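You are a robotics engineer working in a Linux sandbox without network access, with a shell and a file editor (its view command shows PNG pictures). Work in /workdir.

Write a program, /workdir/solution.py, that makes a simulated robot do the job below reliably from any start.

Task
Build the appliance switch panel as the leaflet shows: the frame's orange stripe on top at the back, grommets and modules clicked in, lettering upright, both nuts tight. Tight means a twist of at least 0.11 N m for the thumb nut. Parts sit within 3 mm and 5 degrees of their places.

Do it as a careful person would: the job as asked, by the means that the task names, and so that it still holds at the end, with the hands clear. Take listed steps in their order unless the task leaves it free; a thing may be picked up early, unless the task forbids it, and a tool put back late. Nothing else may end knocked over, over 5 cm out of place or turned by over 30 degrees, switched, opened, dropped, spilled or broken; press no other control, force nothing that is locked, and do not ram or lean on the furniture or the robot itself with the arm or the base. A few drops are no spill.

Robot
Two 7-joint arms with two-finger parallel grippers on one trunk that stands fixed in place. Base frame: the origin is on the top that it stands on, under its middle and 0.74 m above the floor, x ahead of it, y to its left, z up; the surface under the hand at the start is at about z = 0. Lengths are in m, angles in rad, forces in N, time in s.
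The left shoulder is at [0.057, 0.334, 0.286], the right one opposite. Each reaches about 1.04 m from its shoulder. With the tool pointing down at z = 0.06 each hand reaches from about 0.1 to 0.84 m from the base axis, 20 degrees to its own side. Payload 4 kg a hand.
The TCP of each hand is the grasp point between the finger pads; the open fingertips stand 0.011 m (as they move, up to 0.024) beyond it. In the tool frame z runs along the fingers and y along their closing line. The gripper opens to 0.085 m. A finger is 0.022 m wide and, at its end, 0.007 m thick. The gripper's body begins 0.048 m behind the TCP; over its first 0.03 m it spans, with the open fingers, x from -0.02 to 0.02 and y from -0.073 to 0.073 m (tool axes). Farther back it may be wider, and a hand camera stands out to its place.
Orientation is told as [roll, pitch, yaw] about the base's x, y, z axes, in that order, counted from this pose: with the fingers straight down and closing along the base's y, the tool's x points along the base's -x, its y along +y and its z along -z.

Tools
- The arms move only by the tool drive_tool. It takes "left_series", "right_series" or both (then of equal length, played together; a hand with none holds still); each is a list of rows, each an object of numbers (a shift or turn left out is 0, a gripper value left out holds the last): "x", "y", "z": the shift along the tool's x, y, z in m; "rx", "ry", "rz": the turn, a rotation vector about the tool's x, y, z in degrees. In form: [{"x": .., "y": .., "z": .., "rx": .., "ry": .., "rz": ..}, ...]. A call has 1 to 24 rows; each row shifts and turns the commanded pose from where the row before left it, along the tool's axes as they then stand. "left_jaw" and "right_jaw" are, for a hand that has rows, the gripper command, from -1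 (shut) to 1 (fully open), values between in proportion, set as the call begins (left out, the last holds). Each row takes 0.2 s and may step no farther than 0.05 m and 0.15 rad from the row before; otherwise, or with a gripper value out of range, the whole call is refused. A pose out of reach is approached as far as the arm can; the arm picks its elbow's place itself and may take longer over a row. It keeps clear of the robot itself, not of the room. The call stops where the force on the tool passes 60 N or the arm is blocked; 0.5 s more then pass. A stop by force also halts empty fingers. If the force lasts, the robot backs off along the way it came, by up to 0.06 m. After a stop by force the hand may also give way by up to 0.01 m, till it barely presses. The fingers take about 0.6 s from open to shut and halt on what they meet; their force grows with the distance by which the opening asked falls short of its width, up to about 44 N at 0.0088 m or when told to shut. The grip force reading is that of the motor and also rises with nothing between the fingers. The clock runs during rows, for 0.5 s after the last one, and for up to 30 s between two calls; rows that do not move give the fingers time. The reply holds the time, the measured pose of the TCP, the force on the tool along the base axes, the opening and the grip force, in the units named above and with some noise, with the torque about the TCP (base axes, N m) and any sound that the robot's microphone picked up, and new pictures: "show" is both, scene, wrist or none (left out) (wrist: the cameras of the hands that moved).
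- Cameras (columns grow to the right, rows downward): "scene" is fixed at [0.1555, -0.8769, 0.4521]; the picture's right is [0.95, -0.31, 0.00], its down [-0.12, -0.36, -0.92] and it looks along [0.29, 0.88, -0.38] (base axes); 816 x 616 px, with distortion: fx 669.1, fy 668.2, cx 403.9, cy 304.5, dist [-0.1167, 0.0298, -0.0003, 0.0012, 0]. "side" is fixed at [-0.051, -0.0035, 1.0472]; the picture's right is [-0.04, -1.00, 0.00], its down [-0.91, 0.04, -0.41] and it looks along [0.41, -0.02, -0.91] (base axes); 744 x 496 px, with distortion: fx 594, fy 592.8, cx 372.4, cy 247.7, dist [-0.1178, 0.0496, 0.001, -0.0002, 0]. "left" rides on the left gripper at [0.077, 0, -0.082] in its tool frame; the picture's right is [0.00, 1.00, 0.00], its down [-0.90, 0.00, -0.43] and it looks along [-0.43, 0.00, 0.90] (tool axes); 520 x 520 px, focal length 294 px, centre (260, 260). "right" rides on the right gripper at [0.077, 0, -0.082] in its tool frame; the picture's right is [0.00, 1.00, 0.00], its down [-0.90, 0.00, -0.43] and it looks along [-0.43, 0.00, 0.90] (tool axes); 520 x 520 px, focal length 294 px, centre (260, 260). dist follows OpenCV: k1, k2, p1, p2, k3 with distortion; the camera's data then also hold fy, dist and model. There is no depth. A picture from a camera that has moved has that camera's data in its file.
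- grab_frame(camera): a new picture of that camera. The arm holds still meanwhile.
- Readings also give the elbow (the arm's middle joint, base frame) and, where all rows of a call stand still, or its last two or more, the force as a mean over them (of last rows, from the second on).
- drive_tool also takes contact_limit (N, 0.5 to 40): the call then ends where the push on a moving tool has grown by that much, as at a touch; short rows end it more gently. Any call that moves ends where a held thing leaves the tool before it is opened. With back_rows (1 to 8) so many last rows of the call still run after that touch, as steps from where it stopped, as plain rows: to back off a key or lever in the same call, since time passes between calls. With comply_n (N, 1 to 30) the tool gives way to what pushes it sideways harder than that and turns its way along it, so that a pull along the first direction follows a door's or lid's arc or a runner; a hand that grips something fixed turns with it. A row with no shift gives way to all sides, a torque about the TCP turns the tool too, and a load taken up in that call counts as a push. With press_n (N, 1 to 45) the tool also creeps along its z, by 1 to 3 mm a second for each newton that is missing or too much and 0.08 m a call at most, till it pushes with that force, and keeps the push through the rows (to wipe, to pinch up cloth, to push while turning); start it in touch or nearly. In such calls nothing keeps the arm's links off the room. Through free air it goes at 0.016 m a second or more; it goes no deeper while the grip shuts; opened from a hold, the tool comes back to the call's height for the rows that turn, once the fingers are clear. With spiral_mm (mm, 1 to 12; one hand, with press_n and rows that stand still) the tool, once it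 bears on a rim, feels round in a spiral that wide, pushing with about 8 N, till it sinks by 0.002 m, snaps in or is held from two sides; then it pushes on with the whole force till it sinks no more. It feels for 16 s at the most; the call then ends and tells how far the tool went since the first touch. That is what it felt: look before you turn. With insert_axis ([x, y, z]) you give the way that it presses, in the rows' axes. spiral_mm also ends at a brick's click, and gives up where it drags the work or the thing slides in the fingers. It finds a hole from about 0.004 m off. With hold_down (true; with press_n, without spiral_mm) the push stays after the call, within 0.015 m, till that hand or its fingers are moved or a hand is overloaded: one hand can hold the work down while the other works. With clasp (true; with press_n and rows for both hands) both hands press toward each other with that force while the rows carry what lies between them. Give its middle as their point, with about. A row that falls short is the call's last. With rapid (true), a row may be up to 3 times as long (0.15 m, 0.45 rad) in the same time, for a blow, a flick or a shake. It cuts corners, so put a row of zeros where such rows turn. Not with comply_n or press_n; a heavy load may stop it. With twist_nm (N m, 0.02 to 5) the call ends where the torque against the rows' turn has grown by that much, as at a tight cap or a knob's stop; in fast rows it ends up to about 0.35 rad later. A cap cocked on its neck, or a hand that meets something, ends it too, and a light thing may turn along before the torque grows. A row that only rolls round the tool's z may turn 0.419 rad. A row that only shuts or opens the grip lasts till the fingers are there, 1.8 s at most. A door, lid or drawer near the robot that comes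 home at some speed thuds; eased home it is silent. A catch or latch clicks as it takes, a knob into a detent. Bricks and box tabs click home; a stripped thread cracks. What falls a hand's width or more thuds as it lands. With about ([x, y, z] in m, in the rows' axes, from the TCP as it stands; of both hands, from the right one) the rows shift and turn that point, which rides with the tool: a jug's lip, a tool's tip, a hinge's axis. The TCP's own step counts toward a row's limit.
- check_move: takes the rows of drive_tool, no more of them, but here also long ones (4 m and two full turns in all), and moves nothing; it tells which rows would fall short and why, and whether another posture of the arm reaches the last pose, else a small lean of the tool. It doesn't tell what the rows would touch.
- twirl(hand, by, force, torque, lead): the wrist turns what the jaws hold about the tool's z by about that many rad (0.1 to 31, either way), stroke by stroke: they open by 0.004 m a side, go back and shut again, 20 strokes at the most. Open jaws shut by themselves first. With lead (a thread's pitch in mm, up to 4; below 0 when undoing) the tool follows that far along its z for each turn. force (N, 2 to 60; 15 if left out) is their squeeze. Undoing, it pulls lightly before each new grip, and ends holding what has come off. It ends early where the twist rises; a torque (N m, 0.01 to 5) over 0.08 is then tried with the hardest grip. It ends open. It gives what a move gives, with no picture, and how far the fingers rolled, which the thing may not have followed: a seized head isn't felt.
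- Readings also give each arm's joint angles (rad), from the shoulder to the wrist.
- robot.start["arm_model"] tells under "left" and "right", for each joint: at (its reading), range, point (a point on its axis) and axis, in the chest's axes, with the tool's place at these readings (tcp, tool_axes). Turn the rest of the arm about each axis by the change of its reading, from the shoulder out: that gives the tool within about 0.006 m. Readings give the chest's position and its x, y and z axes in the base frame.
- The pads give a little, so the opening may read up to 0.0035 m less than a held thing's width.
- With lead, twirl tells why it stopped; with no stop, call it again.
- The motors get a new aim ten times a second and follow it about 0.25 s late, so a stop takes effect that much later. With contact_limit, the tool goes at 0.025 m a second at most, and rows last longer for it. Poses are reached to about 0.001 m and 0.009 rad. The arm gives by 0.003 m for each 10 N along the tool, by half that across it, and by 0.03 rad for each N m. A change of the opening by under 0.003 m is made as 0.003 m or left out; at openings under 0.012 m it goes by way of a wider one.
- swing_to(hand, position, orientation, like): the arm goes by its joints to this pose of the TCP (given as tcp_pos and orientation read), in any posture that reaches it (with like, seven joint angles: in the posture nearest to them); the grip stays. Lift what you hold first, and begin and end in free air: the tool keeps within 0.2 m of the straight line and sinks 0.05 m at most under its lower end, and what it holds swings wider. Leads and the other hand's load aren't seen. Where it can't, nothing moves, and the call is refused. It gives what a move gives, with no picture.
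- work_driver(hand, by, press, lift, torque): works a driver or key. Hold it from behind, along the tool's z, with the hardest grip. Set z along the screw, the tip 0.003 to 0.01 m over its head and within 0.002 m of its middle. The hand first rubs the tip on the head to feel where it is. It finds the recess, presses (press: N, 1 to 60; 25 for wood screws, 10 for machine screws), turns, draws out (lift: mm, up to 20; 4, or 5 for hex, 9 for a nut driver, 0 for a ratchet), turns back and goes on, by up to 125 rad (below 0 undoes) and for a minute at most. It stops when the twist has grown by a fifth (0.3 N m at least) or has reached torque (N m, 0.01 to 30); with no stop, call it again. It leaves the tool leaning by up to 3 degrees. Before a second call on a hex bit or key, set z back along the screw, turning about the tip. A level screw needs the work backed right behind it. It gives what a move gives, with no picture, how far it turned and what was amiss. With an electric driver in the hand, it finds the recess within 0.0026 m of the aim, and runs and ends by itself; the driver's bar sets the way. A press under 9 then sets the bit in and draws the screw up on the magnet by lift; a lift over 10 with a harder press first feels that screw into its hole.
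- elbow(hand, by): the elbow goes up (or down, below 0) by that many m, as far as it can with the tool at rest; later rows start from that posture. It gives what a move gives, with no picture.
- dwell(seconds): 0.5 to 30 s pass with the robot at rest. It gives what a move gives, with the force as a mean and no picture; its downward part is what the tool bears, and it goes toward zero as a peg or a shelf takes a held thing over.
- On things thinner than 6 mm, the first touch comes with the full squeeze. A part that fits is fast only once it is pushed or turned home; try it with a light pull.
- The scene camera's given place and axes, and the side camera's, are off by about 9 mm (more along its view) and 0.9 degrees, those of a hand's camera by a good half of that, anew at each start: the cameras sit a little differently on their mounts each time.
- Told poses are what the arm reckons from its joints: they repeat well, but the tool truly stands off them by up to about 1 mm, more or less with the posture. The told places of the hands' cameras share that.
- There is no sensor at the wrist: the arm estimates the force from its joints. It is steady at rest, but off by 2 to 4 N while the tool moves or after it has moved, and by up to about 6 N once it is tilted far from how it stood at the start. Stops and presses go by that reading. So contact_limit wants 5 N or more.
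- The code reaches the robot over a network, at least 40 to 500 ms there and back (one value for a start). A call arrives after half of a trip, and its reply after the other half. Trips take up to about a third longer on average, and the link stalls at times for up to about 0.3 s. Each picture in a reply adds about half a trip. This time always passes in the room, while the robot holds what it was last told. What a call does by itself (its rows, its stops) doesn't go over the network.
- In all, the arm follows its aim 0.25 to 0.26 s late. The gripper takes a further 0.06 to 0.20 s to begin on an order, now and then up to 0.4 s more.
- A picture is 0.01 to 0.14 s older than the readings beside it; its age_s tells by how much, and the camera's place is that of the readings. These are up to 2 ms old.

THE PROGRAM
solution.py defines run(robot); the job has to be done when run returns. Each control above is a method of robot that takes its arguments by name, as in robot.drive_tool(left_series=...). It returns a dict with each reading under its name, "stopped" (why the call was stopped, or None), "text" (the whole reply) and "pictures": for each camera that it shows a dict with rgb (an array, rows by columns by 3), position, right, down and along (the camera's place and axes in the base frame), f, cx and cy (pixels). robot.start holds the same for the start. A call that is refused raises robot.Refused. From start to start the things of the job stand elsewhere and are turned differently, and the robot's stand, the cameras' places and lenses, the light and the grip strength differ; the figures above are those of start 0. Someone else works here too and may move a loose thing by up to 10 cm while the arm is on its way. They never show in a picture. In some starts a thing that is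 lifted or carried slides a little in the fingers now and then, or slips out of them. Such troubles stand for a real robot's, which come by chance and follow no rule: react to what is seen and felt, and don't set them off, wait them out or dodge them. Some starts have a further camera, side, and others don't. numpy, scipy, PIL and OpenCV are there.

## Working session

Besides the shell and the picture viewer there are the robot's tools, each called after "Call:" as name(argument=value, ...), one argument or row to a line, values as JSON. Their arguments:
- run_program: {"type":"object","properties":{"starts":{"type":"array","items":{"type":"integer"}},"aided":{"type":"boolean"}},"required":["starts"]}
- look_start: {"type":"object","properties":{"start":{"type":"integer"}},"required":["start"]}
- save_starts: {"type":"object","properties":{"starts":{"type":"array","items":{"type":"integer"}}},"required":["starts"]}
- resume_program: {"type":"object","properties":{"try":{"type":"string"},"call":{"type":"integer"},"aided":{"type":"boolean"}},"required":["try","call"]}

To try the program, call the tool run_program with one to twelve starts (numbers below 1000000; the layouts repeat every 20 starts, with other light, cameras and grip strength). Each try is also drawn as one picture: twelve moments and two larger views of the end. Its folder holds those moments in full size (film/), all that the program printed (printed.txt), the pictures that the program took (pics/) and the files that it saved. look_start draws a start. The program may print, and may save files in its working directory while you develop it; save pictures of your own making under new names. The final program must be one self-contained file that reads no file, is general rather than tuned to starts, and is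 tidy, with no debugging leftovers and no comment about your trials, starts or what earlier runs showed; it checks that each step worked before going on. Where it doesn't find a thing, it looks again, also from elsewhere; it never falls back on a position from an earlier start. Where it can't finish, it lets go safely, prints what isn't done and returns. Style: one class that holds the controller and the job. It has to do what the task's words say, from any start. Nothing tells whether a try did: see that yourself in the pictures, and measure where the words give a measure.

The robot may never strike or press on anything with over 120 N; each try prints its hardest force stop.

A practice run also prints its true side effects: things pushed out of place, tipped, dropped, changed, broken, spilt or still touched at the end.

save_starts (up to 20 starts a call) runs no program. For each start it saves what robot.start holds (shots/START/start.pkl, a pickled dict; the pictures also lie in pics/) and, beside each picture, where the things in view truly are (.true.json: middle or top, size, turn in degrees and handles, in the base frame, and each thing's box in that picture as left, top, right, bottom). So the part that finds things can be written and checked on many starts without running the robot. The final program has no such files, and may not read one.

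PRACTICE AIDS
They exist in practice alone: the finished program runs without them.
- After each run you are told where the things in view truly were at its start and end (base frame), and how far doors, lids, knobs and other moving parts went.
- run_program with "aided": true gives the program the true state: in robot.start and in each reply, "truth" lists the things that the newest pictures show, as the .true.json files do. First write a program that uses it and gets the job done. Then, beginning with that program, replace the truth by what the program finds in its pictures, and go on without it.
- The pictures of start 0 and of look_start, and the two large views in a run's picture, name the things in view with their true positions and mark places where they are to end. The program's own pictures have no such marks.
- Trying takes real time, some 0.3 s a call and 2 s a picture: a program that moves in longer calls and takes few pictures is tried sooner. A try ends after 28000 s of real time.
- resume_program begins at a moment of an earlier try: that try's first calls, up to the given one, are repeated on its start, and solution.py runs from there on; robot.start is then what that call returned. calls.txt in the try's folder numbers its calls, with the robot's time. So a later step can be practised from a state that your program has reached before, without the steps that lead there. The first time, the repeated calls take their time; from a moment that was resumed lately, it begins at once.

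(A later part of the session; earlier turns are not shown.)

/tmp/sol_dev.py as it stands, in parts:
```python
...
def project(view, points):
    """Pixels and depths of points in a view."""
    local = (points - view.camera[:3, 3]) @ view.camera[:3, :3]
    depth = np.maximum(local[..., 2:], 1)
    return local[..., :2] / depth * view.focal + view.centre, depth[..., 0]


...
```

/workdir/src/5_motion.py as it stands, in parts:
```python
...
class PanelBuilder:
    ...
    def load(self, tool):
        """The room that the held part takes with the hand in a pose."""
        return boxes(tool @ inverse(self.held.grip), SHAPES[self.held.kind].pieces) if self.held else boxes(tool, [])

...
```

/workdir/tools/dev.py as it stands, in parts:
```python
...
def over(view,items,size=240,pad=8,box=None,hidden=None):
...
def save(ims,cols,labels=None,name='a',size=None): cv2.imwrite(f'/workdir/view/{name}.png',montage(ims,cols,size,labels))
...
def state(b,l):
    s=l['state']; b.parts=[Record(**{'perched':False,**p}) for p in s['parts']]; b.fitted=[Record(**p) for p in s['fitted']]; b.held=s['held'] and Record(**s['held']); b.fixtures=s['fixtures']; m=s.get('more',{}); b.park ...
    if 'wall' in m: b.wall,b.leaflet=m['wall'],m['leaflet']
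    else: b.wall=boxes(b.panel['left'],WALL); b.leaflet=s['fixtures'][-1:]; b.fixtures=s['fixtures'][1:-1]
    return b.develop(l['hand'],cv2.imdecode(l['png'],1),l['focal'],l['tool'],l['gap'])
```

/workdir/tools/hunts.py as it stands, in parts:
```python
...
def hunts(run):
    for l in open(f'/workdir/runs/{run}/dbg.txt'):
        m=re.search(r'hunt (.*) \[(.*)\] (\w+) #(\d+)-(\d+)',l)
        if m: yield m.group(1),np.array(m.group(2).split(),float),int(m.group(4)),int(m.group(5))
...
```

Call:
run_program(
  starts=[22,24,26,27,28,30,31,32,34,35,36,38],
  aided=true,
)

```text
start 22: the program ran to its end; ended at 5029 s after 3209 calls; force stops 0; side effects: none; picture: runs/026_start22/film.png
truly, at the start (base frame, m): grid frame middle [0.225, -0.238, 0.018], turned -85.0 degrees; brown fuse carrier middle [0.376, 0.099, 0.016], turned 35.0 degrees; red fuse carrier middle [0.189, 0.51, 0.016], turned -94.0 degrees; brown fuse carrier middle [0.139, 0.288, 0.016], turned 55.0 degrees; red fuse carrier middle [0.465, 0.23, 0.016], turned -32.0 degrees; brass cover plate middle [0.401, -0.193, 0.017], turned -93.0 degrees; cable grommet middle [0.168, -0.099, 0.009], turned 15.0 degrees; cable grommet middle [0.245, -0.13, 0.009], turned 24.0 degrees; blue rocker module middle [0.442, 0.143, 0.012], turned 87.0 degrees; fuse module middle [0.327, 0.195, 0.012], turned 19.0 degrees; yellow rocker module middle [0.448, 0.426, 0.012], turned 67.0 degrees; fuse module middle [0.247, 0.283, 0.012], turned 10.0 degrees; green rocker module middle [0.401, 0.209, 0.012], turned 9.0 degrees; fuse module middle [0.324, 0.317, 0.012], turned 147.0 degrees; black rocker module middle [0.412, 0.315, 0.012], turned 17.0 degrees; fuse module middle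 [0.349, 0.413, 0.012], turned 53.0 degrees
truly, at the end (base frame, m): grid frame middle [0.266, 0.06, 0.062], turned -90.0 degrees; brown fuse carrier middle [0.234, 0.099, 0.076], turned 89.0 degrees; red fuse carrier middle [0.235, 0.021, 0.076], turned 90.0 degrees; brown fuse carrier middle [0.235, 0.047, 0.076], turned -90.0 degrees; red fuse carrier middle [0.235, 0.073, 0.076], turned -90.0 degrees; brass cover plate middle [0.266, 0.06, 0.067], turned -90.0 degrees; cable grommet middle [0.265, 0.086, 0.024], turned 103.0 degrees; cable grommet middle [0.265, 0.034, 0.024], turned 45.0 degrees; blue rocker module middle [0.297, 0.099, 0.064], turned -90.0 degrees; fuse module middle [0.235, 0.021, 0.062], turned -90.0 degrees; yellow rocker module middle [0.297, 0.073, 0.064], turned -90.0 degrees; fuse module middle [0.235, 0.047, 0.062], turned 90.0 degrees; green rocker module middle [0.297, 0.047, 0.064], turned -90.0 degrees; fuse module middle [0.235, 0.099, 0.062], turned 90.0 degrees; black rocker module middle [0.297, 0.021, 0.064], turned -90.0 degrees; fuse module middle [0.235, 0.073, 0.062], turned -90.0 degrees
fitted 18

start 24: the program ran to its end; ended at 1669 s after 1055 calls; force stops 0; side effects: none; picture: runs/026_start24/film.png
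truly, at the start (base frame, m): grid frame middle [0.287, -0.204, 0.018], turned -92.0 degrees; brown fuse carrier middle [0.218, -0.043, 0.016], turned -138.0 degrees; red fuse carrier middle [0.477, 0.311, 0.016], turned -117.0 degrees; brown fuse carrier middle [0.215, 0.212, 0.016], turned 106.0 degrees; red fuse carrier middle [0.26, 0.186, 0.016], turned -176.0 degrees; brass cover plate middle [0.492, -0.192, 0.017], turned -89.0 degrees; cable grommet middle [0.167, 0.007, 0.009], turned 87.0 degrees; cable grommet middle [0.521, -0.049, 0.009], turned -178.0 degrees; blue rocker module middle [0.507, 0.253, 0.02], turned -68.0 degrees; fuse module middle [0.399, 0.221, 0.018], turned -88.0 degrees; yellow rocker module middle [0.43, 0.461, 0.012], turned -93.0 degrees; fuse module middle [0.369, 0.278, 0.018], turned -100.0 degrees; green rocker module middle [0.472, 0.185, 0.012], turned 23.0 degrees; fuse module middle [0.451, 0.37, 0.012], turned 87.0 degrees; black rocker module middle [0.545, 0.34, 0.02], turned -107.0 degrees; fuse module middle [0.351, 0.399, 0.012], turned -1.0 degrees
truly, at the end (base frame, m): grid frame middle [0.364, 0.061, 0.062], turned -90.0 degrees; brown fuse carrier middle [0.363, 0.072, 0.074], turned 0.0 degrees; red fuse carrier middle [0.334, 0.021, 0.076], turned -90.0 degrees; brown fuse carrier middle [0.333, 0.099, 0.076], turned 89.0 degrees; red fuse carrier middle [0.333, 0.073, 0.076], turned -90.0 degrees; brass cover plate middle [0.459, 0.093, 0.047], turned -77.0 degrees; cable grommet middle [0.365, 0.086, 0.024], turned -2.0 degrees; cable grommet middle [0.365, 0.034, 0.024], turned -147.0 degrees; blue rocker module middle [0.395, 0.1, 0.064], turned -90.0 degrees; fuse module middle [0.333, 0.1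, 0.062], turned -90.0 degrees; yellow rocker module middle [0.395, 0.074, 0.064], turned -90.0 degrees; fuse module middle [0.333, 0.074, 0.062], turned -90.0 degrees; green rocker module middle [0.395, 0.048, 0.064], turned -90.0 degrees; fuse module middle [0.333, 0.022, 0.062], turned 90.0 degrees; black rocker module middle [0.395, 0.022, 0.064], turned -90.0 degrees; fuse module middle [0.333, 0.048, 0.062], turned -90.0 degrees
fitted 15

start 26: the program ran to its end; ended at 4696 s after 2900 calls; force stops 0; side effects: none; picture: runs/026_start26/film.png
truly, at the start (base frame, m): grid frame middle [0.312, -0.333, 0.018], turned -84.0 degrees; brown fuse carrier middle [0.439, 0.363, 0.016], turned 84.0 degrees; red fuse carrier middle [0.524, 0.233, 0.016], turned -65.0 degrees; brown fuse carrier middle [0.504, -0.144, 0.016], turned -37.0 degrees; red fuse carrier middle [0.21, 0.293, 0.016], turned -144.0 degrees; brass cover plate middle [0.498, -0.297, 0.017], turned -88.0 degrees; cable grommet middle [0.226, -0.186, 0.009], turned -58.0 degrees; cable grommet middle [0.376, -0.185, 0.009], turned -126.0 degrees; blue rocker module middle [0.525, 0.174, 0.012], turned -163.0 degrees; fuse module middle [0.283, 0.088, 0.012], turned 88.0 degrees; yellow rocker module middle [0.342, 0.282, 0.02], turned -95.0 degrees; fuse module middle [0.331, 0.152, 0.012], turned 169.0 degrees; green rocker module middle [0.426, 0.168, 0.012], turned -80.0 degrees; fuse module middle [0.347, 0.212, 0.018], turned -69.0 degrees; black rocker module middle [0.443, 0.256, 0.02], turned -85.0 degrees; fuse module middle [0.349, 0.364, 0.012], turned 11.0 degrees
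truly, at the end (base frame, m): grid frame middle [0.364, -0.039, 0.062], turned -90.0 degrees; brown fuse carrier middle [0.333, 0.0, 0.076], turned 90.0 degrees; red fuse carrier middle [0.333, -0.078, 0.076], turned 89.0 degrees; brown fuse carrier middle [0.333, -0.052, 0.076], turned -90.0 degrees; red fuse carrier middle [0.333, -0.026, 0.076], turned -90.0 degrees; brass cover plate middle [0.36, -0.04, 0.081], turned -91.0 degrees; cable grommet middle [0.365, -0.014, 0.024], turned 32.0 degrees; cable grommet middle [0.535, 0.3, 0.009], turned 23.0 degrees; blue rocker module middle [0.395, 0.0, 0.064], turned -90.0 degrees; fuse module middle [0.333, -0.052, 0.062], turned -90.0 degrees; yellow rocker module middle [0.395, -0.026, 0.064], turned -90.0 degrees; fuse module middle [0.333, -0.026, 0.062], turned -90.0 degrees; green rocker module middle [0.395, -0.052, 0.064], turned -90.0 degrees; fuse module middle [0.333, 0.0, 0.062], turned -90.0 degrees; black rocker module middle [0.395, -0.078, 0.064], turned -90.0 degrees; fuse module middle [0.333, -0.078, 0.062], turned -90.0 degrees
fitted 15

start 27: the program ran to its end; ended at 1682 s after 978 calls; force stops 0; side effects: none; picture: runs/026_start27/film.png
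truly, at the start (base frame, m): grid frame middle [0.221, -0.329, 0.017], turned -72.0 degrees; brown fuse carrier middle [0.493, 0.029, 0.016], turned 31.0 degrees; red fuse carrier middle [0.087, -0.001, 0.016], turned -20.0 degrees; brown fuse carrier middle [0.444, -0.008, 0.016], turned -20.0 degrees; red fuse carrier middle [0.249, 0.328, 0.016], turned -31.0 degrees; brass cover plate middle [0.437, -0.291, 0.017], turned -90.0 degrees; cable grommet middle [0.161, -0.024, 0.009], turned 102.0 degrees; cable grommet middle [0.29, -0.184, 0.009], turned -105.0 degrees; blue rocker module middle [0.479, 0.156, 0.02], turned -121.0 degrees; fuse module middle [0.301, 0.119, 0.012], turned 152.0 degrees; yellow rocker module middle [0.428, 0.321, 0.012], turned 160.0 degrees; fuse module middle [0.313, 0.2, 0.012], turned 63.0 degrees; green rocker module middle [0.406, 0.109, 0.02], turned -85.0 degrees; fuse module middle [0.428, 0.215, 0.012], turned 3.0 degrees; black rocker module middle [0.533, 0.25, 0.012], turned -63.0 degrees; fuse module middle [0.199, 0.233, 0.012], turned 116.0 degrees
truly, at the end (base frame, m): grid frame middle [0.314, -0.04, 0.062], turned -90.0 degrees; brown fuse carrier middle [0.283, -0.002, 0.076], turned 90.0 degrees; red fuse carrier middle [0.284, -0.027, 0.076], turned -90.0 degrees; brown fuse carrier middle [0.284, -0.053, 0.076], turned -90.0 degrees; red fuse carrier middle [0.283, -0.079, 0.076], turned -90.0 degrees; brass cover plate middle [0.341, -0.05, 0.082], turned -93.0 degrees; cable grommet middle [0.315, -0.066, 0.024], turned 14.0 degrees; cable grommet middle [0.358, 0.009, 0.029], turned -142.0 degrees; blue rocker module middle [0.345, -0.001, 0.064], turned -90.0 degrees; fuse module middle [0.283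, -0.079, 0.062], turned 90.0 degrees; yellow rocker module middle [0.345, -0.027, 0.064], turned -91.0 degrees; fuse module middle [0.283, -0.053, 0.062], turned 90.0 degrees; green rocker module middle [0.345, -0.053, 0.064], turned -90.0 degrees; fuse module middle [0.283, -0.001, 0.062], turned -90.0 degrees; black rocker module middle [0.345, -0.079, 0.064], turned -90.0 degrees; fuse module middle [0.283, -0.027, 0.062], turned -90.0 degrees
fitted 15

start 28: the program ran to its end; ended at 1663 s after 849 calls; force stops 0; side effects: none; picture: runs/026_start28/film.png
truly, at the start (base frame, m): grid frame middle [0.32, -0.175, 0.018], turned -90.0 degrees; brown fuse carrier middle [0.226, 0.003, 0.016], turned -16.0 degrees; red fuse carrier middle [0.447, 0.268, 0.016], turned -87.0 degrees; brown fuse carrier middle [0.19, 0.127, 0.016], turned 115.0 degrees; red fuse carrier middle [0.166, 0.206, 0.016], turned -139.0 degrees; brass cover plate middle [0.491, -0.153, 0.017], turned -85.0 degrees; cable grommet middle [0.271, -0.034, 0.009], turned 171.0 degrees; cable grommet middle [0.318, -0.061, 0.009], turned -161.0 degrees; blue rocker module middle [0.455, 0.32, 0.012], turned -120.0 degrees; fuse module middle [0.282, 0.259, 0.012], turned -114.0 degrees; yellow rocker module middle [0.584, 0.447, 0.012], turned 61.0 degrees; fuse module middle [0.342, 0.321, 0.018], turned -71.0 degrees; green rocker module middle [0.506, 0.237, 0.02], turned -58.0 degrees; fuse module middle [0.359, 0.375, 0.018], turned -87.0 degrees; black rocker module middle [0.543, 0.316, 0.02], turned -99.0 degrees; fuse module middle [0.514, 0.487, 0.012], turned 160.0 degrees
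truly, at the end (base frame, m): grid frame middle [0.364, 0.109, 0.062], turned -90.0 degrees; brown fuse carrier middle [0.333, 0.148, 0.076], turned -88.0 degrees; red fuse carrier middle [0.333, 0.123, 0.076], turned -90.0 degrees; brown fuse carrier middle [0.333, 0.097, 0.076], turned 90.0 degrees; red fuse carrier middle [0.333, 0.07, 0.076], turned -90.0 degrees; brass cover plate middle [0.343, 0.193, 0.054], turned -80.0 degrees; cable grommet middle [0.365, 0.084, 0.024], turned -101.0 degrees; cable grommet middle [0.365, 0.136, 0.024], turned -75.0 degrees; blue rocker module middle [0.395, 0.148, 0.064], turned -90.0 degrees; fuse module middle [0.333, 0.07, 0.062], turned -90.0 degrees; yellow rocker module middle [0.395, 0.122, 0.064], turned -90.0 degrees; fuse module middle [0.333, 0.122, 0.062], turned -90.0 degrees; green rocker module middle [0.395, 0.096, 0.064], turned -90.0 degrees; fuse module middle [0.333, 0.148, 0.062], turned -89.0 degrees; black rocker module middle [0.395, 0.07, 0.064], turned -90.0 degrees; fuse module middle [0.333, 0.096, 0.062], turned 90.0 degrees
fitted 15

start 30: the program ran to its end; ended at 1916 s after 1089 calls; force stops 0; side effects: none; picture: runs/026_start30/film.png
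truly, at the start (base frame, m): grid frame middle [0.301, -0.366, 0.018], turned -94.0 degrees; brown fuse carrier middle [0.527, -0.138, 0.016], turned 175.0 degrees; red fuse carrier middle [0.271, 0.046, 0.016], turned 130.0 degrees; brown fuse carrier middle [0.365, 0.295, 0.016], turned -22.0 degrees; red fuse carrier middle [0.216, -0.03, 0.016], turned -73.0 degrees; brass cover plate middle [0.518, -0.35, 0.017], turned -85.0 degrees; cable grommet middle [0.352, -0.225, 0.009], turned -28.0 degrees; cable grommet middle [0.448, -0.224, 0.009], turned -116.0 degrees; blue rocker module middle [0.505, 0.123, 0.012], turned 104.0 degrees; fuse module middle [0.38, 0.054, 0.012], turned -108.0 degrees; yellow rocker module middle [0.464, 0.291, 0.02], turned -103.0 degrees; fuse module middle [0.369, 0.113, 0.018], turned -88.0 degrees; green rocker module middle [0.474, 0.04, 0.02], turned -96.0 degrees; fuse module middle [0.368, 0.191, 0.012], turned 79.0 degrees; black rocker module middle [0.449, 0.184, 0.02], turned -72.0 degrees; fuse module middle [0.387, 0.351, 0.012], turned 99.0 degrees
truly, at the end (base frame, m): grid frame middle [0.364, -0.09, 0.062], turned -90.0 degrees; brown fuse carrier middle [0.333, -0.103, 0.076], turned -90.0 degrees; red fuse carrier middle [0.333, -0.129, 0.076], turned 90.0 degrees; brown fuse carrier middle [0.333, -0.051, 0.076], turned -90.0 degrees; red fuse carrier middle [0.333, -0.077, 0.076], turned -90.0 degrees; brass cover plate middle [0.446, -0.194, 0.047], turned -86.0 degrees; cable grommet middle [0.365, -0.116, 0.024], turned 9.0 degrees; cable grommet middle [0.365, -0.064, 0.024], turned -86.0 degrees; blue rocker module middle [0.395, -0.051, 0.064], turned -90.0 degrees; fuse module middle [0.333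, -0.129, 0.062], turned -90.0 degrees; yellow rocker module middle [0.395, -0.077, 0.064], turned -90.0 degrees; fuse module middle [0.333, -0.051, 0.062], turned -90.0 degrees; green rocker module middle [0.395, -0.103, 0.064], turned -90.0 degrees; fuse module middle [0.333, -0.077, 0.062], turned 90.0 degrees; black rocker module middle [0.395, -0.129, 0.064], turned -90.0 degrees; fuse module middle [0.333, -0.103, 0.062], turned 90.0 degrees
fitted 15

start 31: the program ran to its end; ended at 3428 s after 2045 calls; force stops 1, the hardest at 60 N; side effects: none; picture: runs/026_start31/film.png
truly, at the start (base frame, m): grid frame middle [0.245, -0.155, 0.018], turned -101.0 degrees; brown fuse carrier middle [0.306, 0.557, 0.016], turned -74.0 degrees; red fuse carrier middle [0.498, 0.323, 0.016], turned -179.0 degrees; brown fuse carrier middle [0.176, 0.053, 0.016], turned 90.0 degrees; red fuse carrier middle [0.385, 0.226, 0.016], turned 156.0 degrees; brass cover plate middle [0.434, -0.143, 0.017], turned -85.0 degrees; cable grommet middle [0.18, -0.019, 0.009], turned -84.0 degrees; cable grommet middle [0.452, 0.09, 0.009], turned 69.0 degrees; blue rocker module middle [0.419, 0.336, 0.02], turned -111.0 degrees; fuse module middle [0.275, 0.239, 0.018], turned -92.0 degrees; yellow rocker module middle [0.456, 0.487, 0.012], turned 81.0 degrees; fuse module middle [0.228, 0.319, 0.012], turned -175.0 degrees; green rocker module middle [0.471, 0.268, 0.012], turned -94.0 degrees; fuse module middle [0.349, 0.361, 0.012], turned -110.0 degrees; black rocker module middle [0.413, 0.409, 0.012], turned -173.0 degrees; fuse module middle [0.211, 0.421, 0.012], turned -163.0 degrees
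truly, at the end (base frame, m): grid frame middle [0.314, 0.111, 0.062], turned -90.0 degrees; brown fuse carrier middle [0.283, 0.098, 0.076], turned -90.0 degrees; red fuse carrier middle [0.283, 0.072, 0.076], turned -90.0 degrees; brown fuse carrier middle [0.283, 0.15, 0.076], turned 89.0 degrees; red fuse carrier middle [0.283, 0.123, 0.076], turned 90.0 degrees; brass cover plate middle [0.323, 0.091, 0.083], turned -89.0 degrees; cable grommet middle [0.315, 0.136, 0.024], turned -168.0 degrees; cable grommet middle [0.315, 0.084, 0.024], turned 76.0 degrees; blue rocker module middle [0.345, 0.149, 0.064], turned -90.0 degrees; fuse module middle [0.283, 0.15, 0.062], turned -90.0 degrees; yellow rocker module middle [0.345, 0.123, 0.064], turned -90.0 degrees; fuse module middle [0.283, 0.072, 0.062], turned 90.0 degrees; green rocker module middle [0.345, 0.097, 0.064], turned -90.0 degrees; fuse module middle [0.283, 0.124, 0.062], turned -90.0 degrees; black rocker module middle [0.345, 0.071, 0.064], turned -90.0 degrees; fuse module middle [0.283, 0.098, 0.062], turned 90.0 degrees
fitted 15

start 32: the program ran to its end; ended at 3668 s after 2655 calls; force stops 0; side effects: none; picture: runs/026_start32/film.png
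truly, at the start (base frame, m): grid frame middle [0.225, -0.202, 0.012], turned -94.0 degrees; brown fuse carrier middle [0.332, 0.484, 0.016], turned 128.0 degrees; red fuse carrier middle [0.528, 0.346, 0.016], turned 135.0 degrees; brown fuse carrier middle [0.182, -0.075, 0.016], turned 134.0 degrees; red fuse carrier middle [0.201, 0.203, 0.016], turned -28.0 degrees; brass cover plate middle [0.495, -0.199, 0.017], turned -85.0 degrees; cable grommet middle [0.165, -0.024, 0.009], turned 56.0 degrees; cable grommet middle [0.364, -0.084, 0.009], turned 137.0 degrees; blue rocker module middle [0.495, 0.265, 0.012], turned -66.0 degrees; fuse module middle [0.355, 0.205, 0.012], turned 92.0 degrees; yellow rocker module middle [0.558, 0.445, 0.012], turned -161.0 degrees; fuse module middle [0.313, 0.304, 0.012], turned 115.0 degrees; green rocker module middle [0.508, 0.159, 0.012], turned -172.0 degrees; fuse module middle [0.386, 0.332, 0.018], turned -77.0 degrees; black rocker module middle [0.407, 0.385, 0.02], turned -107.0 degrees; fuse module middle [0.253, 0.409, 0.012], turned -130.0 degrees
truly, at the end (base frame, m): grid frame middle [0.364, 0.059, 0.062], turned -90.0 degrees; brown fuse carrier middle [0.333, 0.047, 0.076], turned 90.0 degrees; red fuse carrier middle [0.333, 0.073, 0.076], turned -90.0 degrees; brown fuse carrier middle [0.333, 0.098, 0.076], turned 90.0 degrees; red fuse carrier middle [0.333, 0.021, 0.076], turned 90.0 degrees; brass cover plate middle [0.359, 0.065, 0.082], turned -89.0 degrees; cable grommet middle [0.357, 0.003, 0.033], turned -170.0 degrees; cable grommet middle [0.365, 0.086, 0.024], turned -80.0 degrees; blue rocker module middle [0.395, 0.098, 0.064], turned -90.0 degrees; fuse module middle [0.333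, 0.046, 0.062], turned -90.0 degrees; yellow rocker module middle [0.395, 0.072, 0.064], turned -90.0 degrees; fuse module middle [0.333, 0.098, 0.062], turned -91.0 degrees; green rocker module middle [0.395, 0.046, 0.064], turned -90.0 degrees; fuse module middle [0.333, 0.02, 0.062], turned 90.0 degrees; black rocker module middle [0.395, 0.02, 0.064], turned -90.0 degrees; fuse module middle [0.333, 0.072, 0.062], turned -90.0 degrees
fitted 15

start 34: the program ran to its end; ended at 3558 s after 2052 calls; force stops 1, the hardest at 71 N; side effects: none; picture: runs/026_start34/film.png
truly, at the start (base frame, m): grid frame middle [0.247, -0.309, 0.014], turned -92.0 degrees; brown fuse carrier middle [0.545, -0.008, 0.016], turned -154.0 degrees; red fuse carrier middle [0.396, 0.241, 0.016], turned 168.0 degrees; brown fuse carrier middle [0.656, 0.237, 0.016], turned -168.0 degrees; red fuse carrier middle [0.621, 0.287, 0.016], turned 101.0 degrees; brass cover plate middle [0.496, -0.303, 0.017], turned -92.0 degrees; cable grommet middle [0.216, -0.099, 0.009], turned 129.0 degrees; cable grommet middle [0.502, -0.125, 0.009], turned -180.0 degrees; blue rocker module middle [0.513, 0.153, 0.012], turned 98.0 degrees; fuse module middle [0.326, 0.124, 0.018], turned -81.0 degrees; yellow rocker module middle [0.393, 0.407, 0.012], turned 179.0 degrees; fuse module middle [0.422, 0.171, 0.018], turned -80.0 degrees; green rocker module middle [0.448, 0.108, 0.012], turned -22.0 degrees; fuse module middle [0.258, 0.256, 0.018], turned -63.0 degrees; black rocker module middle [0.489, 0.224, 0.02], turned -117.0 degrees; fuse module middle [0.434, 0.308, 0.012], turned -162.0 degrees
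truly, at the end (base frame, m): grid frame middle [0.365, -0.039, 0.062], turned -91.0 degrees; brown fuse carrier middle [0.334, 0.0, 0.076], turned -90.0 degrees; red fuse carrier middle [0.334, -0.025, 0.076], turned 89.0 degrees; brown fuse carrier middle [0.334, -0.052, 0.076], turned -90.0 degrees; red fuse carrier middle [0.334, -0.077, 0.076], turned -91.0 degrees; brass cover plate middle [0.366, -0.039, 0.067], turned -90.0 degrees; cable grommet middle [0.365, -0.014, 0.024], turned -144.0 degrees; cable grommet middle [0.365, -0.066, 0.024], turned 135.0 degrees; blue rocker module middle [0.397, 0.0, 0.064], turned -91.0 degrees; fuse module middle [0.334, -0.026, 0.062], turned -91.0 degrees; yellow rocker module middle [0.396, -0.026, 0.064], turned -91.0 degrees; fuse module middle [0.335, 0.0, 0.062], turned -90.0 degrees; green rocker module middle [0.396, -0.052, 0.064], turned -91.0 degrees; fuse module middle [0.334, -0.052, 0.062], turned -91.0 degrees; black rocker module middle [0.396, -0.078, 0.064], turned -91.0 degrees; fuse module middle [0.334, -0.078, 0.062], turned -91.0 degrees
fitted 18

start 35: the program ran to its end; ended at 4503 s after 2761 calls; force stops 1, the hardest at 66 N; side effects: none; picture: runs/026_start35/film.png
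truly, at the start (base frame, m): grid frame middle [0.191, -0.18, 0.014], turned -100.0 degrees; brown fuse carrier middle [0.506, 0.181, 0.016], turned -105.0 degrees; red fuse carrier middle [0.507, 0.248, 0.016], turned 144.0 degrees; brown fuse carrier middle [0.364, -0.032, 0.016], turned 153.0 degrees; red fuse carrier middle [0.213, 0.319, 0.016], turned 169.0 degrees; brass cover plate middle [0.447, -0.148, 0.017], turned -90.0 degrees; cable grommet middle [0.093, 0.066, 0.009], turned 144.0 degrees; cable grommet middle [0.3, -0.043, 0.009], turned 91.0 degrees; blue rocker module middle [0.495, 0.31, 0.02], turned -126.0 degrees; fuse module middle [0.255, 0.262, 0.012], turned -56.0 degrees; yellow rocker module middle [0.51, 0.41, 0.02], turned -88.0 degrees; fuse module middle [0.328, 0.293, 0.012], turned -64.0 degrees; green rocker module middle [0.423, 0.292, 0.02], turned -112.0 degrees; fuse module middle [0.196, 0.394, 0.012], turned -108.0 degrees; black rocker module middle [0.432, 0.37, 0.02], turned -128.0 degrees; fuse module middle [0.359, 0.492, 0.012], turned -94.0 degrees
truly, at the end (base frame, m): grid frame middle [0.315, 0.111, 0.062], turned -90.0 degrees; brown fuse carrier middle [0.284, 0.15, 0.076], turned -90.0 degrees; red fuse carrier middle [0.283, 0.124, 0.076], turned 90.0 degrees; brown fuse carrier middle [0.283, 0.098, 0.076], turned -90.0 degrees; red fuse carrier middle [0.284, 0.072, 0.076], turned 90.0 degrees; brass cover plate middle [0.419, 0.08, 0.046], turned -108.0 degrees; cable grommet middle [0.315, 0.085, 0.027], turned 32.0 degrees; cable grommet middle [0.315, 0.136, 0.024], turned 6.0 degrees; blue rocker module middle [0.346, 0.15, 0.064], turned -90.0 degrees; fuse module middle [0.284, 0.098,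 0.062], turned 90.0 degrees; yellow rocker module middle [0.346, 0.124, 0.064], turned -90.0 degrees; fuse module middle [0.284, 0.072, 0.062], turned 90.0 degrees; green rocker module middle [0.346, 0.098, 0.064], turned -90.0 degrees; fuse module middle [0.284, 0.124, 0.062], turned -90.0 degrees; black rocker module middle [0.346, 0.072, 0.064], turned -90.0 degrees; fuse module middle [0.284, 0.15, 0.062], turned 90.0 degrees
fitted 15

start 36: the program ran to its end; ended at 2467 s after 1398 calls; force stops 1, the hardest at 81 N; side effects: none; picture: runs/026_start36/film.png
truly, at the start (base frame, m): grid frame middle [0.319, -0.16, 0.018], turned -84.0 degrees; brown fuse carrier middle [0.219, 0.024, 0.016], turned -34.0 degrees; red fuse carrier middle [0.473, 0.069, 0.016], turned 169.0 degrees; brown fuse carrier middle [0.487, 0.13, 0.016], turned -14.0 degrees; red fuse carrier middle [0.527, 0.084, 0.016], turned -36.0 degrees; brass cover plate middle [0.497, -0.147, 0.017], turned -100.0 degrees; cable grommet middle [0.185, 0.086, 0.009], turned -35.0 degrees; cable grommet middle [0.295, -0.024, 0.009], turned 5.0 degrees; blue rocker module middle [0.545, 0.341, 0.012], turned 121.0 degrees; fuse module middle [0.333, 0.256, 0.012], turned -85.0 degrees; yellow rocker module middle [0.449, 0.47, 0.012], turned 37.0 degrees; fuse module middle [0.396, 0.312, 0.012], turned -86.0 degrees; green rocker module middle [0.471, 0.303, 0.012], turned 35.0 degrees; fuse module middle [0.247, 0.355, 0.012], turned 157.0 degrees; black rocker module middle [0.464, 0.387, 0.012], turned 149.0 degrees; fuse module middle [0.274, 0.508, 0.012], turned 104.0 degrees
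truly, at the end (base frame, m): grid frame middle [0.365, 0.11, 0.062], turned -90.0 degrees; brown fuse carrier middle [0.334, 0.098, 0.076], turned -90.0 degrees; red fuse carrier middle [0.334, 0.072, 0.076], turned 90.0 degrees; brown fuse carrier middle [0.334, 0.15, 0.076], turned -92.0 degrees; red fuse carrier middle [0.335, 0.124, 0.076], turned -91.0 degrees; brass cover plate middle [0.366, 0.111, 0.067], turned -90.0 degrees; cable grommet middle [0.413, 0.06, 0.029], turned -74.0 degrees; cable grommet middle [0.365, 0.136, 0.024], turned 36.0 degrees; blue rocker module middle [0.397, 0.149, 0.064], turned -90.0 degrees; fuse module middle [0.335, 0.123, 0.062], turned -91.0 degrees; yellow rocker module middle [0.397, 0.123, 0.064], turned -91.0 degrees; fuse module middle [0.335, 0.149, 0.062], turned 90.0 degrees; green rocker module middle [0.396, 0.097, 0.064], turned -91.0 degrees; fuse module middle [0.334, 0.071, 0.062], turned 90.0 degrees; black rocker module middle [0.396, 0.071, 0.064], turned -90.0 degrees; fuse module middle [0.334, 0.097, 0.062], turned -90.0 degrees
fitted 18

start 38: the program ran to its end; ended at 731 s after 376 calls; force stops 1, the hardest at 62 N; side effects: none; picture: runs/026_start38/film.png
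truly, at the start (base frame, m): grid frame middle [0.295, -0.304, 0.018], turned -118.0 degrees; brown fuse carrier middle [0.568, 0.078, 0.016], turned -24.0 degrees; red fuse carrier middle [0.142, 0.216, 0.016], turned 62.0 degrees; brown fuse carrier middle [0.268, 0.33, 0.016], turned 23.0 degrees; red fuse carrier middle [0.295, 0.239, 0.016], turned 118.0 degrees; brass cover plate middle [0.49, -0.237, 0.017], turned -95.0 degrees; cable grommet middle [0.174, -0.092, 0.009], turned 80.0 degrees; cable grommet middle [0.325, -0.13, 0.009], turned -174.0 degrees; blue rocker module middle [0.495, 0.198, 0.02], turned -81.0 degrees; fuse module middle [0.327, 0.171, 0.018], turned -97.0 degrees; yellow rocker module middle [0.488, 0.363, 0.02], turned -110.0 degrees; fuse module middle [0.429, 0.211, 0.018], turned -124.0 degrees; green rocker module middle [0.491, 0.082, 0.012], turned 45.0 degrees; fuse module middle [0.349, 0.281, 0.012], turned 7.0 degrees; black rocker module middle [0.472, 0.288, 0.012], turned -126.0 degrees; fuse module middle [0.411, 0.375, 0.012], turned 141.0 degrees
truly, at the end (base frame, m): grid frame middle [0.424, 0.005, 0.066], turned -91.0 degrees; brown fuse carrier middle [0.568, 0.078, 0.016], turned -24.0 degrees; red fuse carrier middle [0.142, 0.216, 0.016], turned 62.0 degrees; brown fuse carrier middle [0.268, 0.33, 0.016], turned 23.0 degrees; red fuse carrier middle [0.295, 0.239, 0.016], turned 118.0 degrees; brass cover plate middle [0.49, -0.237, 0.017], turned -95.0 degrees; cable grommet middle [0.365, -0.016, 0.024], turned 170.0 degrees; cable grommet middle [0.365, 0.036, 0.024], turned 174.0 degrees; blue rocker module middle [0.495, 0.198, 0.02], turned -81.0 degrees; fuse module middle [0.327, 0.171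, 0.018], turned -97.0 degrees; yellow rocker module middle [0.488, 0.363, 0.02], turned -110.0 degrees; fuse module middle [0.429, 0.211, 0.018], turned -124.0 degrees; green rocker module middle [0.491, 0.082, 0.012], turned 45.0 degrees; fuse module middle [0.349, 0.281, 0.012], turned 7.0 degrees; black rocker module middle [0.472, 0.288, 0.012], turned -126.0 degrees; fuse module middle [0.411, 0.375, 0.012], turned 141.0 degrees
fitted 2
```

```bash
cd /workdir; cat > tools/dropsum.py <<'E'
import sys,glob,re
for d in sorted(glob.glob('/workdir/runs/%s_*'%sys.argv[1])):
    L=open(d+'/dbg.txt').read().split('\n'); print('==',d.split('/')[-1],L[-2][:60])
    cur=None
    def flush(t,res):
        global cur
        if cur: print('  %5s %-45s dt %4d hunts %s retries %d %s'%(cur['t'],cur['what'],t-cur['t'],''.join(cur['h']),cur['n'],res)); cur=None
    t=0
    for l in L:
        m=re.match(r'\s*(\d+) ',l)
        if m: t=int(m.group(1))
        if ' DROP ' in l or 'slipped' in l:
            if cur: cur['what']+='+slip'
            else: cur=dict(t=t,what=re.sub(r'\s+',' ',l[5:].replace('DROP ',''))[:44] if 'DROP' in l else 'SLIP '+l[24:40],h=[],n=-1)
        if cur:
            if ' hunt ' in l: cur['h'].append('T' if 'True' in l else 'f')
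            if 'Trying' in l: cur['n']+=1
            if 'FAIL' in l: flush(t,l[5:70])
            elif 'snap' in l or '  SEATED' in l: flush(t,'ok')
        elif 'FAIL' in l or 'Error' in l: print('   ',l[:100])
    flush(t,'?')
E
python3 tools/dropsum.py 026
```

```text
== 026_start22 5028 END fitted 18 pics 349 real 5427 cpu 490
    249 route grommet at [ 61. 6. 140.]               dt  736 hunts TTTTTTT retries 7 ok
   2467 SLIP grommet slipped                          dt  127 hunts T retries 1 ok
   2663 SLIP blue rocker slip                         dt   96 hunts  retries 0 ok
   2814 panel yellow rocker at [ 23. 35. 152.]        dt  167 hunts T retries 1 ok
   3070 route black rocker at [-204. 139. 89.]        dt  333 hunts f retries 0 ok
   3561 route fuse module at [-99. 161. 89.]          dt  131 hunts T retries 0 ok
   3923 panel brown carrier at [ 12. -31. 146.]       dt  163 hunts T retries 0 ok
   4125 panel red carrier at [ 12. 28. 144.]+slip     dt  202 hunts T retries 1 ok
   4342 route cover at [105. 63. 141.]                dt   84 hunts T retries 0 ok
   4442 SLIP nut slipped out +slip                    dt  286 hunts T retries 1 ok
   4776 SLIP nut slipped out                          dt  237 hunts  retries 0 ok
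== 026_start24 1669 END fitted 15 pics 133 real 2495 cpu 390
    171 route grommet at [-26. 0. 127.]               dt  103 hunts T retries 0 ok
    346 SLIP frame slipped ou+slip                    dt  130 hunts T retries 1 ok
    575 panel yellow rocker at [-70. 10. 157.]        dt   89 hunts T retries 0 ok
    900 SLIP fuse module slip                         dt   95 hunts  retries 0 ok
   1215 panel red carrier at [ 39. -32. 149.]         dt  152 hunts T retries 0 ok
   1395 panel cover at [-10. 26. 144.]                dt  266 hunts ff retries 0 FAIL the cover was not found
== 026_start26 4696 END fitted 15 pics 363 real 4988 cpu 488
    203 route grommet at [-26. 0. 128.]+slip          dt  999 hunts TTTTT retries 11 ok
   1228 panel grommet at [ 23. 23. 133.]+slip+slip    dt 2110 hunts TTTTTTTTTTTTTT retries 22 FAIL the grommet could not be fitted
   3916 route fuse module at [-135. -57. 86.]         dt   69 hunts  retries 0 ok
   4028 route fuse module at [-339. -22. 87.]         dt  133 hunts  retries 0 ok
   4182 route brown carrier at [ 52. 94. 154.]        dt  122 hunts T retries 0 ok
   4321 route red carrier at [-159. 109. 154.]        dt   58 hunts  retries 0 ok
   4504 panel red carrier at [ 15. -35. 144.]         dt  111 hunts T retries 0 ok
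   4633 panel cover at [ 0. -1. 148.]                 dt   23 hunts T retries 0 FAIL no hand can take the cover
== 026_start27 1682 END fitted 15 pics 125 real 2526 cpu 397
    218 panel grommet at [-49. 65. 141.]              dt  321 hunts T retries 23 FAIL the grommet could not be fitted
    597 panel frame at [ 9. 58. 130.]                 dt  112 hunts T retries 0 ok
   1203 route brown carrier at [-40. -31. 142.]       dt  226 hunts TT retries 1 ok
   1643 panel cover at [ 10. 14. 144.]                dt   25 hunts T retries 0 FAIL no hand can take the cover
== 026_start28 1662 END fitted 15 pics 111 real 2273 cpu 283
    292 panel frame at [ -0. 31. 120.]                dt  159 hunts T retries 0 ok
    551 route green rocker at [ 12. 30. 146.]         dt  164 hunts f retries 1 ok
   1319 SLIP cover slipped ou+slip                    dt  332 hunts ff retries 1 FAIL the cover was not found
== 026_start30 1916 END fitted 15 pics 139 real 2716 cpu 435
    242 panel grommet at [ 26. -0. 137.]              dt   75 hunts T retries 0 ok
    341 panel frame at [-21. 8. 122.]                 dt  114 hunts T retries 0 ok
    522 panel blue rocker at [ 12. 54. 149.]          dt   89 hunts T retries 0 ok
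    948 route fuse module at [-168. 19. 86.]          dt   80 hunts  retries 0 ok
   1153 panel brown carrier at [ 12. -30. 151.]       dt  312 hunts T retries 0 ok
   1483 panel red carrier at [ 35. -67. 145.]         dt  112 hunts T retries 0 ok
   1611 SLIP cover slipped ou+slip                    dt  296 hunts ff retries 1 FAIL the cover was not found
== 026_start31 3428 END fitted 15 pics 243 real 3951 cpu 513
    148 panel grommet at [-31. 19. 138.]              dt 1410 hunts TTTTTTTTT retries 15 ok
   1582 panel grommet at [ 26. -1. 138.]              dt  383 hunts TTT retries 3 ok
   1991 panel frame at [ 21. -11. 120.]               dt   89 hunts T retries 0 ok
   2132 route yellow rocker at [-305. 168. 90.]       dt   77 hunts  retries 0 ok
   2235 route green rocker at [-149. 140. 87.]        dt   74 hunts  retries 0 ok
   2375 panel black rocker at [ 80. 20. 158.]         dt  153 hunts f retries 0 ok
   2728 route fuse module at [-205. -58. 86.]         dt  118 hunts  retries 0 ok
   2917 panel red carrier at [-14. -31. 144.]         dt  168 hunts T retries 0 ok
   3192 panel red carrier at [ 39. -31. 155.]         dt  146 hunts T retries 0 ok
   3353 panel cover at [ 19. 7. 144.]                 dt   31 hunts T retries 0 FAIL no hand can take the cover
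== 026_start32 3668 END fitted 15 pics 318 real 4219 cpu 368
    212 panel grommet at [-30. -27. 137.]             dt   66 hunts T retries 0 ok
    297 route grommet at [ 80. -151. 138.]            dt 2077 hunts T retries 23 FAIL the grommet could not be fitted
   2409 route frame at [ 263. -114. 143.]             dt   72 hunts  retries 0 ok
   2602 panel yellow rocker at [ -4. -4. 154.]        dt   61 hunts T retries 0 ok
   2810 SLIP fuse module slip+slip                    dt   97 hunts  retries 1 ok
   2931 SLIP fuse module slip                         dt   68 hunts  retries 0 ok
   3256 SLIP red carrier slip                         dt  100 hunts T retries 0 ok
   3432 panel red carrier at [ 79. 22. 152.]          dt  137 hunts T retries 0 ok
   3588 panel cover at [ -1. -10. 148.]               dt   39 hunts T retries 0 FAIL no hand can take the cover
== 026_start34 3558 END fitted 18 pics 262 real 4446 cpu 618
    365 route grommet at [ 51. 105. 99.]              dt 1231 hunts TTT retries 12 ok
   1622 panel grommet at [ 46. -9. 135.]              dt  279 hunts TfT retries 0 ok
   1971 route blue rocker at [-305. 150. 139.]        dt   63 hunts  retries 0 ok
   2376 route fuse module at [-186. 167. 91.]         dt  262 hunts ff retries 0 ok
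   2689 route red carrier at [-65. 66. 153.]          dt  148 hunts T retries 1 ok
   2851 route brown carrier at [-188. 168. 143.]      dt   38 hunts  retries 0 ok
   3033 route cover at [100. 78. 139.]                dt   47 hunts T retries 0 ok
== 026_start35 4503 END fitted 15 pics 373 real 5106 cpu 894
    192 panel grommet at [-25. 1. 130.]               dt  261 hunts TTT retries 2 ok
    472 route grommet at [ 26. -1. 127.]+slip         dt 1853 hunts TTTTTTTTTTTTTTTTTTTT retries 21 FAIL the grommet could not be fitted
   2368 route frame at [295. -98. 141.]               dt   65 hunts  retries 0 ok
   2451 panel blue rocker at [-65. 60. 153.]          dt   83 hunts T retries 0 ok
   2616 panel black rocker at [ 39. 32. 150.]+slip    dt  157 hunts TT retries 1 ok
   2871 route fuse module at [-344. 219. 92.]         dt   70 hunts  retries 0 ok
   3013 panel fuse module at [ 53. -21. 161.]         dt  314 hunts f retries 0 ok
   3619 panel brown carrier at [-76. -45. 149.]       dt  148 hunts T retries 0 ok
   3838 route brown carrier at [ 91. 74. 138.]        dt  167 hunts T retries 0 ok
   4037 route red carrier at [-190. -93. 153.]        dt  121 hunts  retries 0 ok
   4178 SLIP cover slipped ou+slip                    dt  319 hunts ff retries 1 FAIL the cover was not found
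== 026_start36 2467 END fitted 18 pics 170 real 3171 cpu 297
    214 panel grommet at [-22. -11. 133.]             dt  264 hunts TfT retries 3 FAIL no hand can take the grommet
    496 route frame at [273. -77. 131.]               dt   57 hunts  retries 0 ok
    802 route black rocker at [-262. 103. 88.]        dt   89 hunts  retries 0 ok
    915 route fuse module at [-229. 26. 88.]          dt   61 hunts  retries 0 ok
   1002 route fuse module at [-185. 32. 90.]          dt   62 hunts  retries 0 ok
   1112 SLIP fuse module slip+slip                    dt  117 hunts  retries 2 ok
   1354 panel brown carrier at [-74. -13. 143.]       dt  116 hunts f retries 0 ok
   1565 panel brown carrier at [ 43. -71. 146.]       dt   63 hunts T retries 0 ok
   1693 panel cover at [ -0. -0. 141.]+slip           dt  378 hunts TT retries 1 ok
== 026_start38  731 END fitted 2 pics 68 real 1341 cpu 251
    146 route grommet at [-12. -1. 139.]+slip         dt  155 hunts TT retries 1 ok
    389 panel frame at [ 4. -16. 126.]                dt  329 hunts ffff retries 0 FAIL the frame was not found
```

```bash
cd /workdir; for s in 28 30 35 36 26 27 31 32 24; do echo "== $s"; sed -n '/PLAN cover/,$p' runs/026_start$s/dbg.txt | grep -v "swing off\|twirl\|  seat \|check" | sed 's/stopped in row[^:]*://; s/; the commanded.*//' | cut -c1-140 | head -14; done
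```

```text
== 28
1301 PLAN cover cover@[ 492 -151]^1.0 right direct cost 0.0 lean 3
1317   picked gap 26.0 fit moved 2.8 #80
1319   stop in cross  the held thing left the tool
Trying again, since the cover slipped out of the fingers.
1324   recovered cover [ 488.2 -129.     0. ] 0 ['cover@[ 494 -150]^1.0 z9']
1324 PLAN cover cover@[ 494 -150]^1.0 right direct cost 0.0 lean 0
1338   picked gap 26.0 fit moved 1.0 #82
1344 DROP panel cover at [-44. -21. 154.]
Trying again, since dropped.
1400   hunt cover [345.2 154.3   0. ] False #83-87
1549   hunt cover [345.2 154.3   0. ] False #97-101
1651 FAIL the cover was not found
1662 END fitted 15 pics 111 real 2273 cpu 283
== 30
1595 PLAN cover cover@[ 519 -355]^1.0 right direct cost 0.0 lean 2
1609   picked gap 26.0 fit moved 5.5 #108
1611   stop in cross  the held thing left the tool
Trying again, since the cover slipped out of the fingers.
1615   recovered cover [ 507.8 -310.1    0. ] 0 ['cover@[ 505 -338]^1.0 z10']
1615 PLAN cover cover@[ 505 -338]^1.0 right direct cost 0.0 lean 0
1628   picked gap 26.0 fit moved 1.0 #110
1632 DROP route cover at [ 57.  55. 138.]
Trying again, since dropped.
1656   hunt cover [ 420.6 -146.8    0. ] False #111-115
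1796   hunt cover [ 420.6 -146.8    0. ] False #125-129
1907 FAIL the cover was not found
1916 END fitted 15 pics 139 real 2716 cpu 435
== 35
4158 PLAN cover cover@[ 448 -149]^1.0 left direct cost 0.0 lean 1
4176   picked gap 26.0 fit moved 1.1 #342
4178   stop in cross  the held thing left the tool
4178   heard in cross thud
Trying again, since the cover slipped out of the fingers.
4196   recovered cover [418.2 -71.5   0. ] 0 ['cover@[ 447 -147]^1.0 z9']
4196 PLAN cover cover@[ 447 -147]^1.0 right direct cost 0.1 lean 0
4214   picked gap 26.0 fit moved 1.2 #344
4219 DROP panel cover at [ 10.  17. 148.]
Trying again, since dropped.
4265   hunt cover [331.5 100.4   0. ] False #345-349
4389   hunt cover [331.5 100.4   0. ] False #359-363
4497 FAIL the cover was not found
4503 END fitted 15 pics 373 real 5106 cpu 894
== 36
1660 PLAN cover cover@[ 494 -146]^1.0 right direct cost 0.7 lean 1
1689   picked gap 25.9 fit moved 4.4 #136
1693 DROP panel cover at [ -0.  -0. 141.]
Trying again, since dropped.
1736   hunt cover [364.9 109.7   0. ] True #137-141
1736   recovered cover [364.9 109.7   0. ] 0 ['cover@[366 109]^1.0 z61']
1736 PLAN nut nut@[529 136]^1.0 left direct cost 0.0 lean 0
1748   picked gap 15.1 fit moved 0.8 #142
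1754 DROP panel nut at [-62.   0. 131.]
Trying again, since dropped.
1778   hunt nut [365.9 172.2   0. ] True #143-147
1778   recovered nut [365.9 172.2   0. ] 0 ['nut@[536 -33]^1.0 z0', 'nut@[352 173]^0.1 z78']
1778 PLAN nut nut@[352 173]^0.1 left FREE cost 40.0 lean 0
1813   picked gap 17.3 free moved 0.3 #148
== 26
4615 PLAN cover cover@[ 496 -297]^1.0 right direct cost 0.0 lean 1
4628   picked gap 26.1 fit moved 2.5 #357
4633 DROP panel cover at [  0.  -1. 148.]
Trying again, since dropped.
4656   hunt cover [364.  -40.2   0. ] True #358-362
4656   recovered cover [364.  -40.2   0. ] 0 ['cover@[361 -40]^1.0 z75']
4656 FAIL no hand can take the cover
4696 END fitted 15 pics 363 real 4988 cpu 488
== 27
1626 PLAN cover cover@[ 435 -292]^1.0 right direct cost 0.0 lean 1
1639   picked gap 26.0 fit moved 4.2 #119
1643 DROP panel cover at [ 10.  14. 144.]
Trying again, since dropped.
1668   hunt cover [329.1 -50.8   0. ] True #120-124
1668   recovered cover [329.1 -50.8   0. ] 0 ['cover@[341 -51]^1.0 z77']
1668 FAIL no hand can take the cover
1682 END fitted 15 pics 125 real 2526 cpu 397
== 31
3338 PLAN cover cover@[ 433 -143]^1.0 left direct cost 0.0 lean 0
3349   picked gap 26.0 fit moved 1.3 #237
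3353 DROP panel cover at [ 19.   7. 144.]
Trying again, since dropped.
3384   hunt cover [321.9  90.1   0. ] True #238-242
3384   recovered cover [321.9  90.1   0. ] 0 ['cover@[323  91]^1.0 z77']
3384 FAIL no hand can take the cover
3428 END fitted 15 pics 243 real 3951 cpu 513
== 32
3569 PLAN cover cover@[ 495 -199]^1.0 right direct cost 0.0 lean 0
3584   picked gap 26.0 fit moved 1.5 #312
3588 DROP panel cover at [ -1. -10. 148.]
Trying again, since dropped.
3627   hunt cover [355.1  60.6   0. ] True #313-317
3627   recovered cover [355.1  60.6   0. ] 0 ['cover@[359  65]^1.0 z78']
3627 FAIL no hand can take the cover
3668 END fitted 15 pics 318 real 4219 cpu 368
== 24
1367 PLAN cover cover@[ 494 -193]^1.0 right direct cost 0.7 lean 2
1390   picked gap 25.9 fit moved 3.2 #104
1395 DROP panel cover at [-10.  26. 144.]
Trying again, since dropped.
1440   hunt cover [390.2  69.7   0. ] False #105-109
1568   hunt cover [390.2  69.7   0. ] False #119-123
1661 FAIL the cover was not found
1669 END fitted 15 pics 133 real 2495 cpu 390
```

```bash
cd /workdir; export OMP_NUM_THREADS=1; cat > /tmp/t.py <<'E'
exec(open('/workdir/tools/hunts.py').read().split("if __name__")[0])
ims=[];labs=[]
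for s in (24,28,30,35,26,27,31,32,38):
    run='026_start%d'%s; b,D=load(run)
    H=[h for h in hunts(run) if h[0] in ('cover',) or s==38 and h[0]=='frame']
    kind,spot,i,j=H[0]
    for n in (i,i+2):
        l=D['log'][n]; v=state(b,l); px=project(v,b.panel['left'][:3,3]+50*Z)[0]
        ims.append(over(v,[],330,box=(260,230,460))); labs.append('%d #%d'%(s,n))
    print(s,[(np.round(np.array(t['centre'])*1000),t['tilt']) for t in l['truth'] if kind in t['name']])
save(ims,6,labs)
E
python3 /tmp/t.py
```

```text
24 [(array([459.,  93.,  47.]), 36)]
28 [(array([343., 193.,  54.]), 43)]
30 [(array([ 446., -194.,   47.]), 36)]
35 [(array([419.,  80.,  46.]), 35)]
26 [(array([360., -40.,  81.]), 15)]
27 [(array([341., -50.,  82.]), 11)]
31 [(array([323.,  91.,  83.]), 9)]
32 [(array([359.,  65.,  82.]), 7)]
38 [(array([424.,   5.,  66.]), 19)]
```

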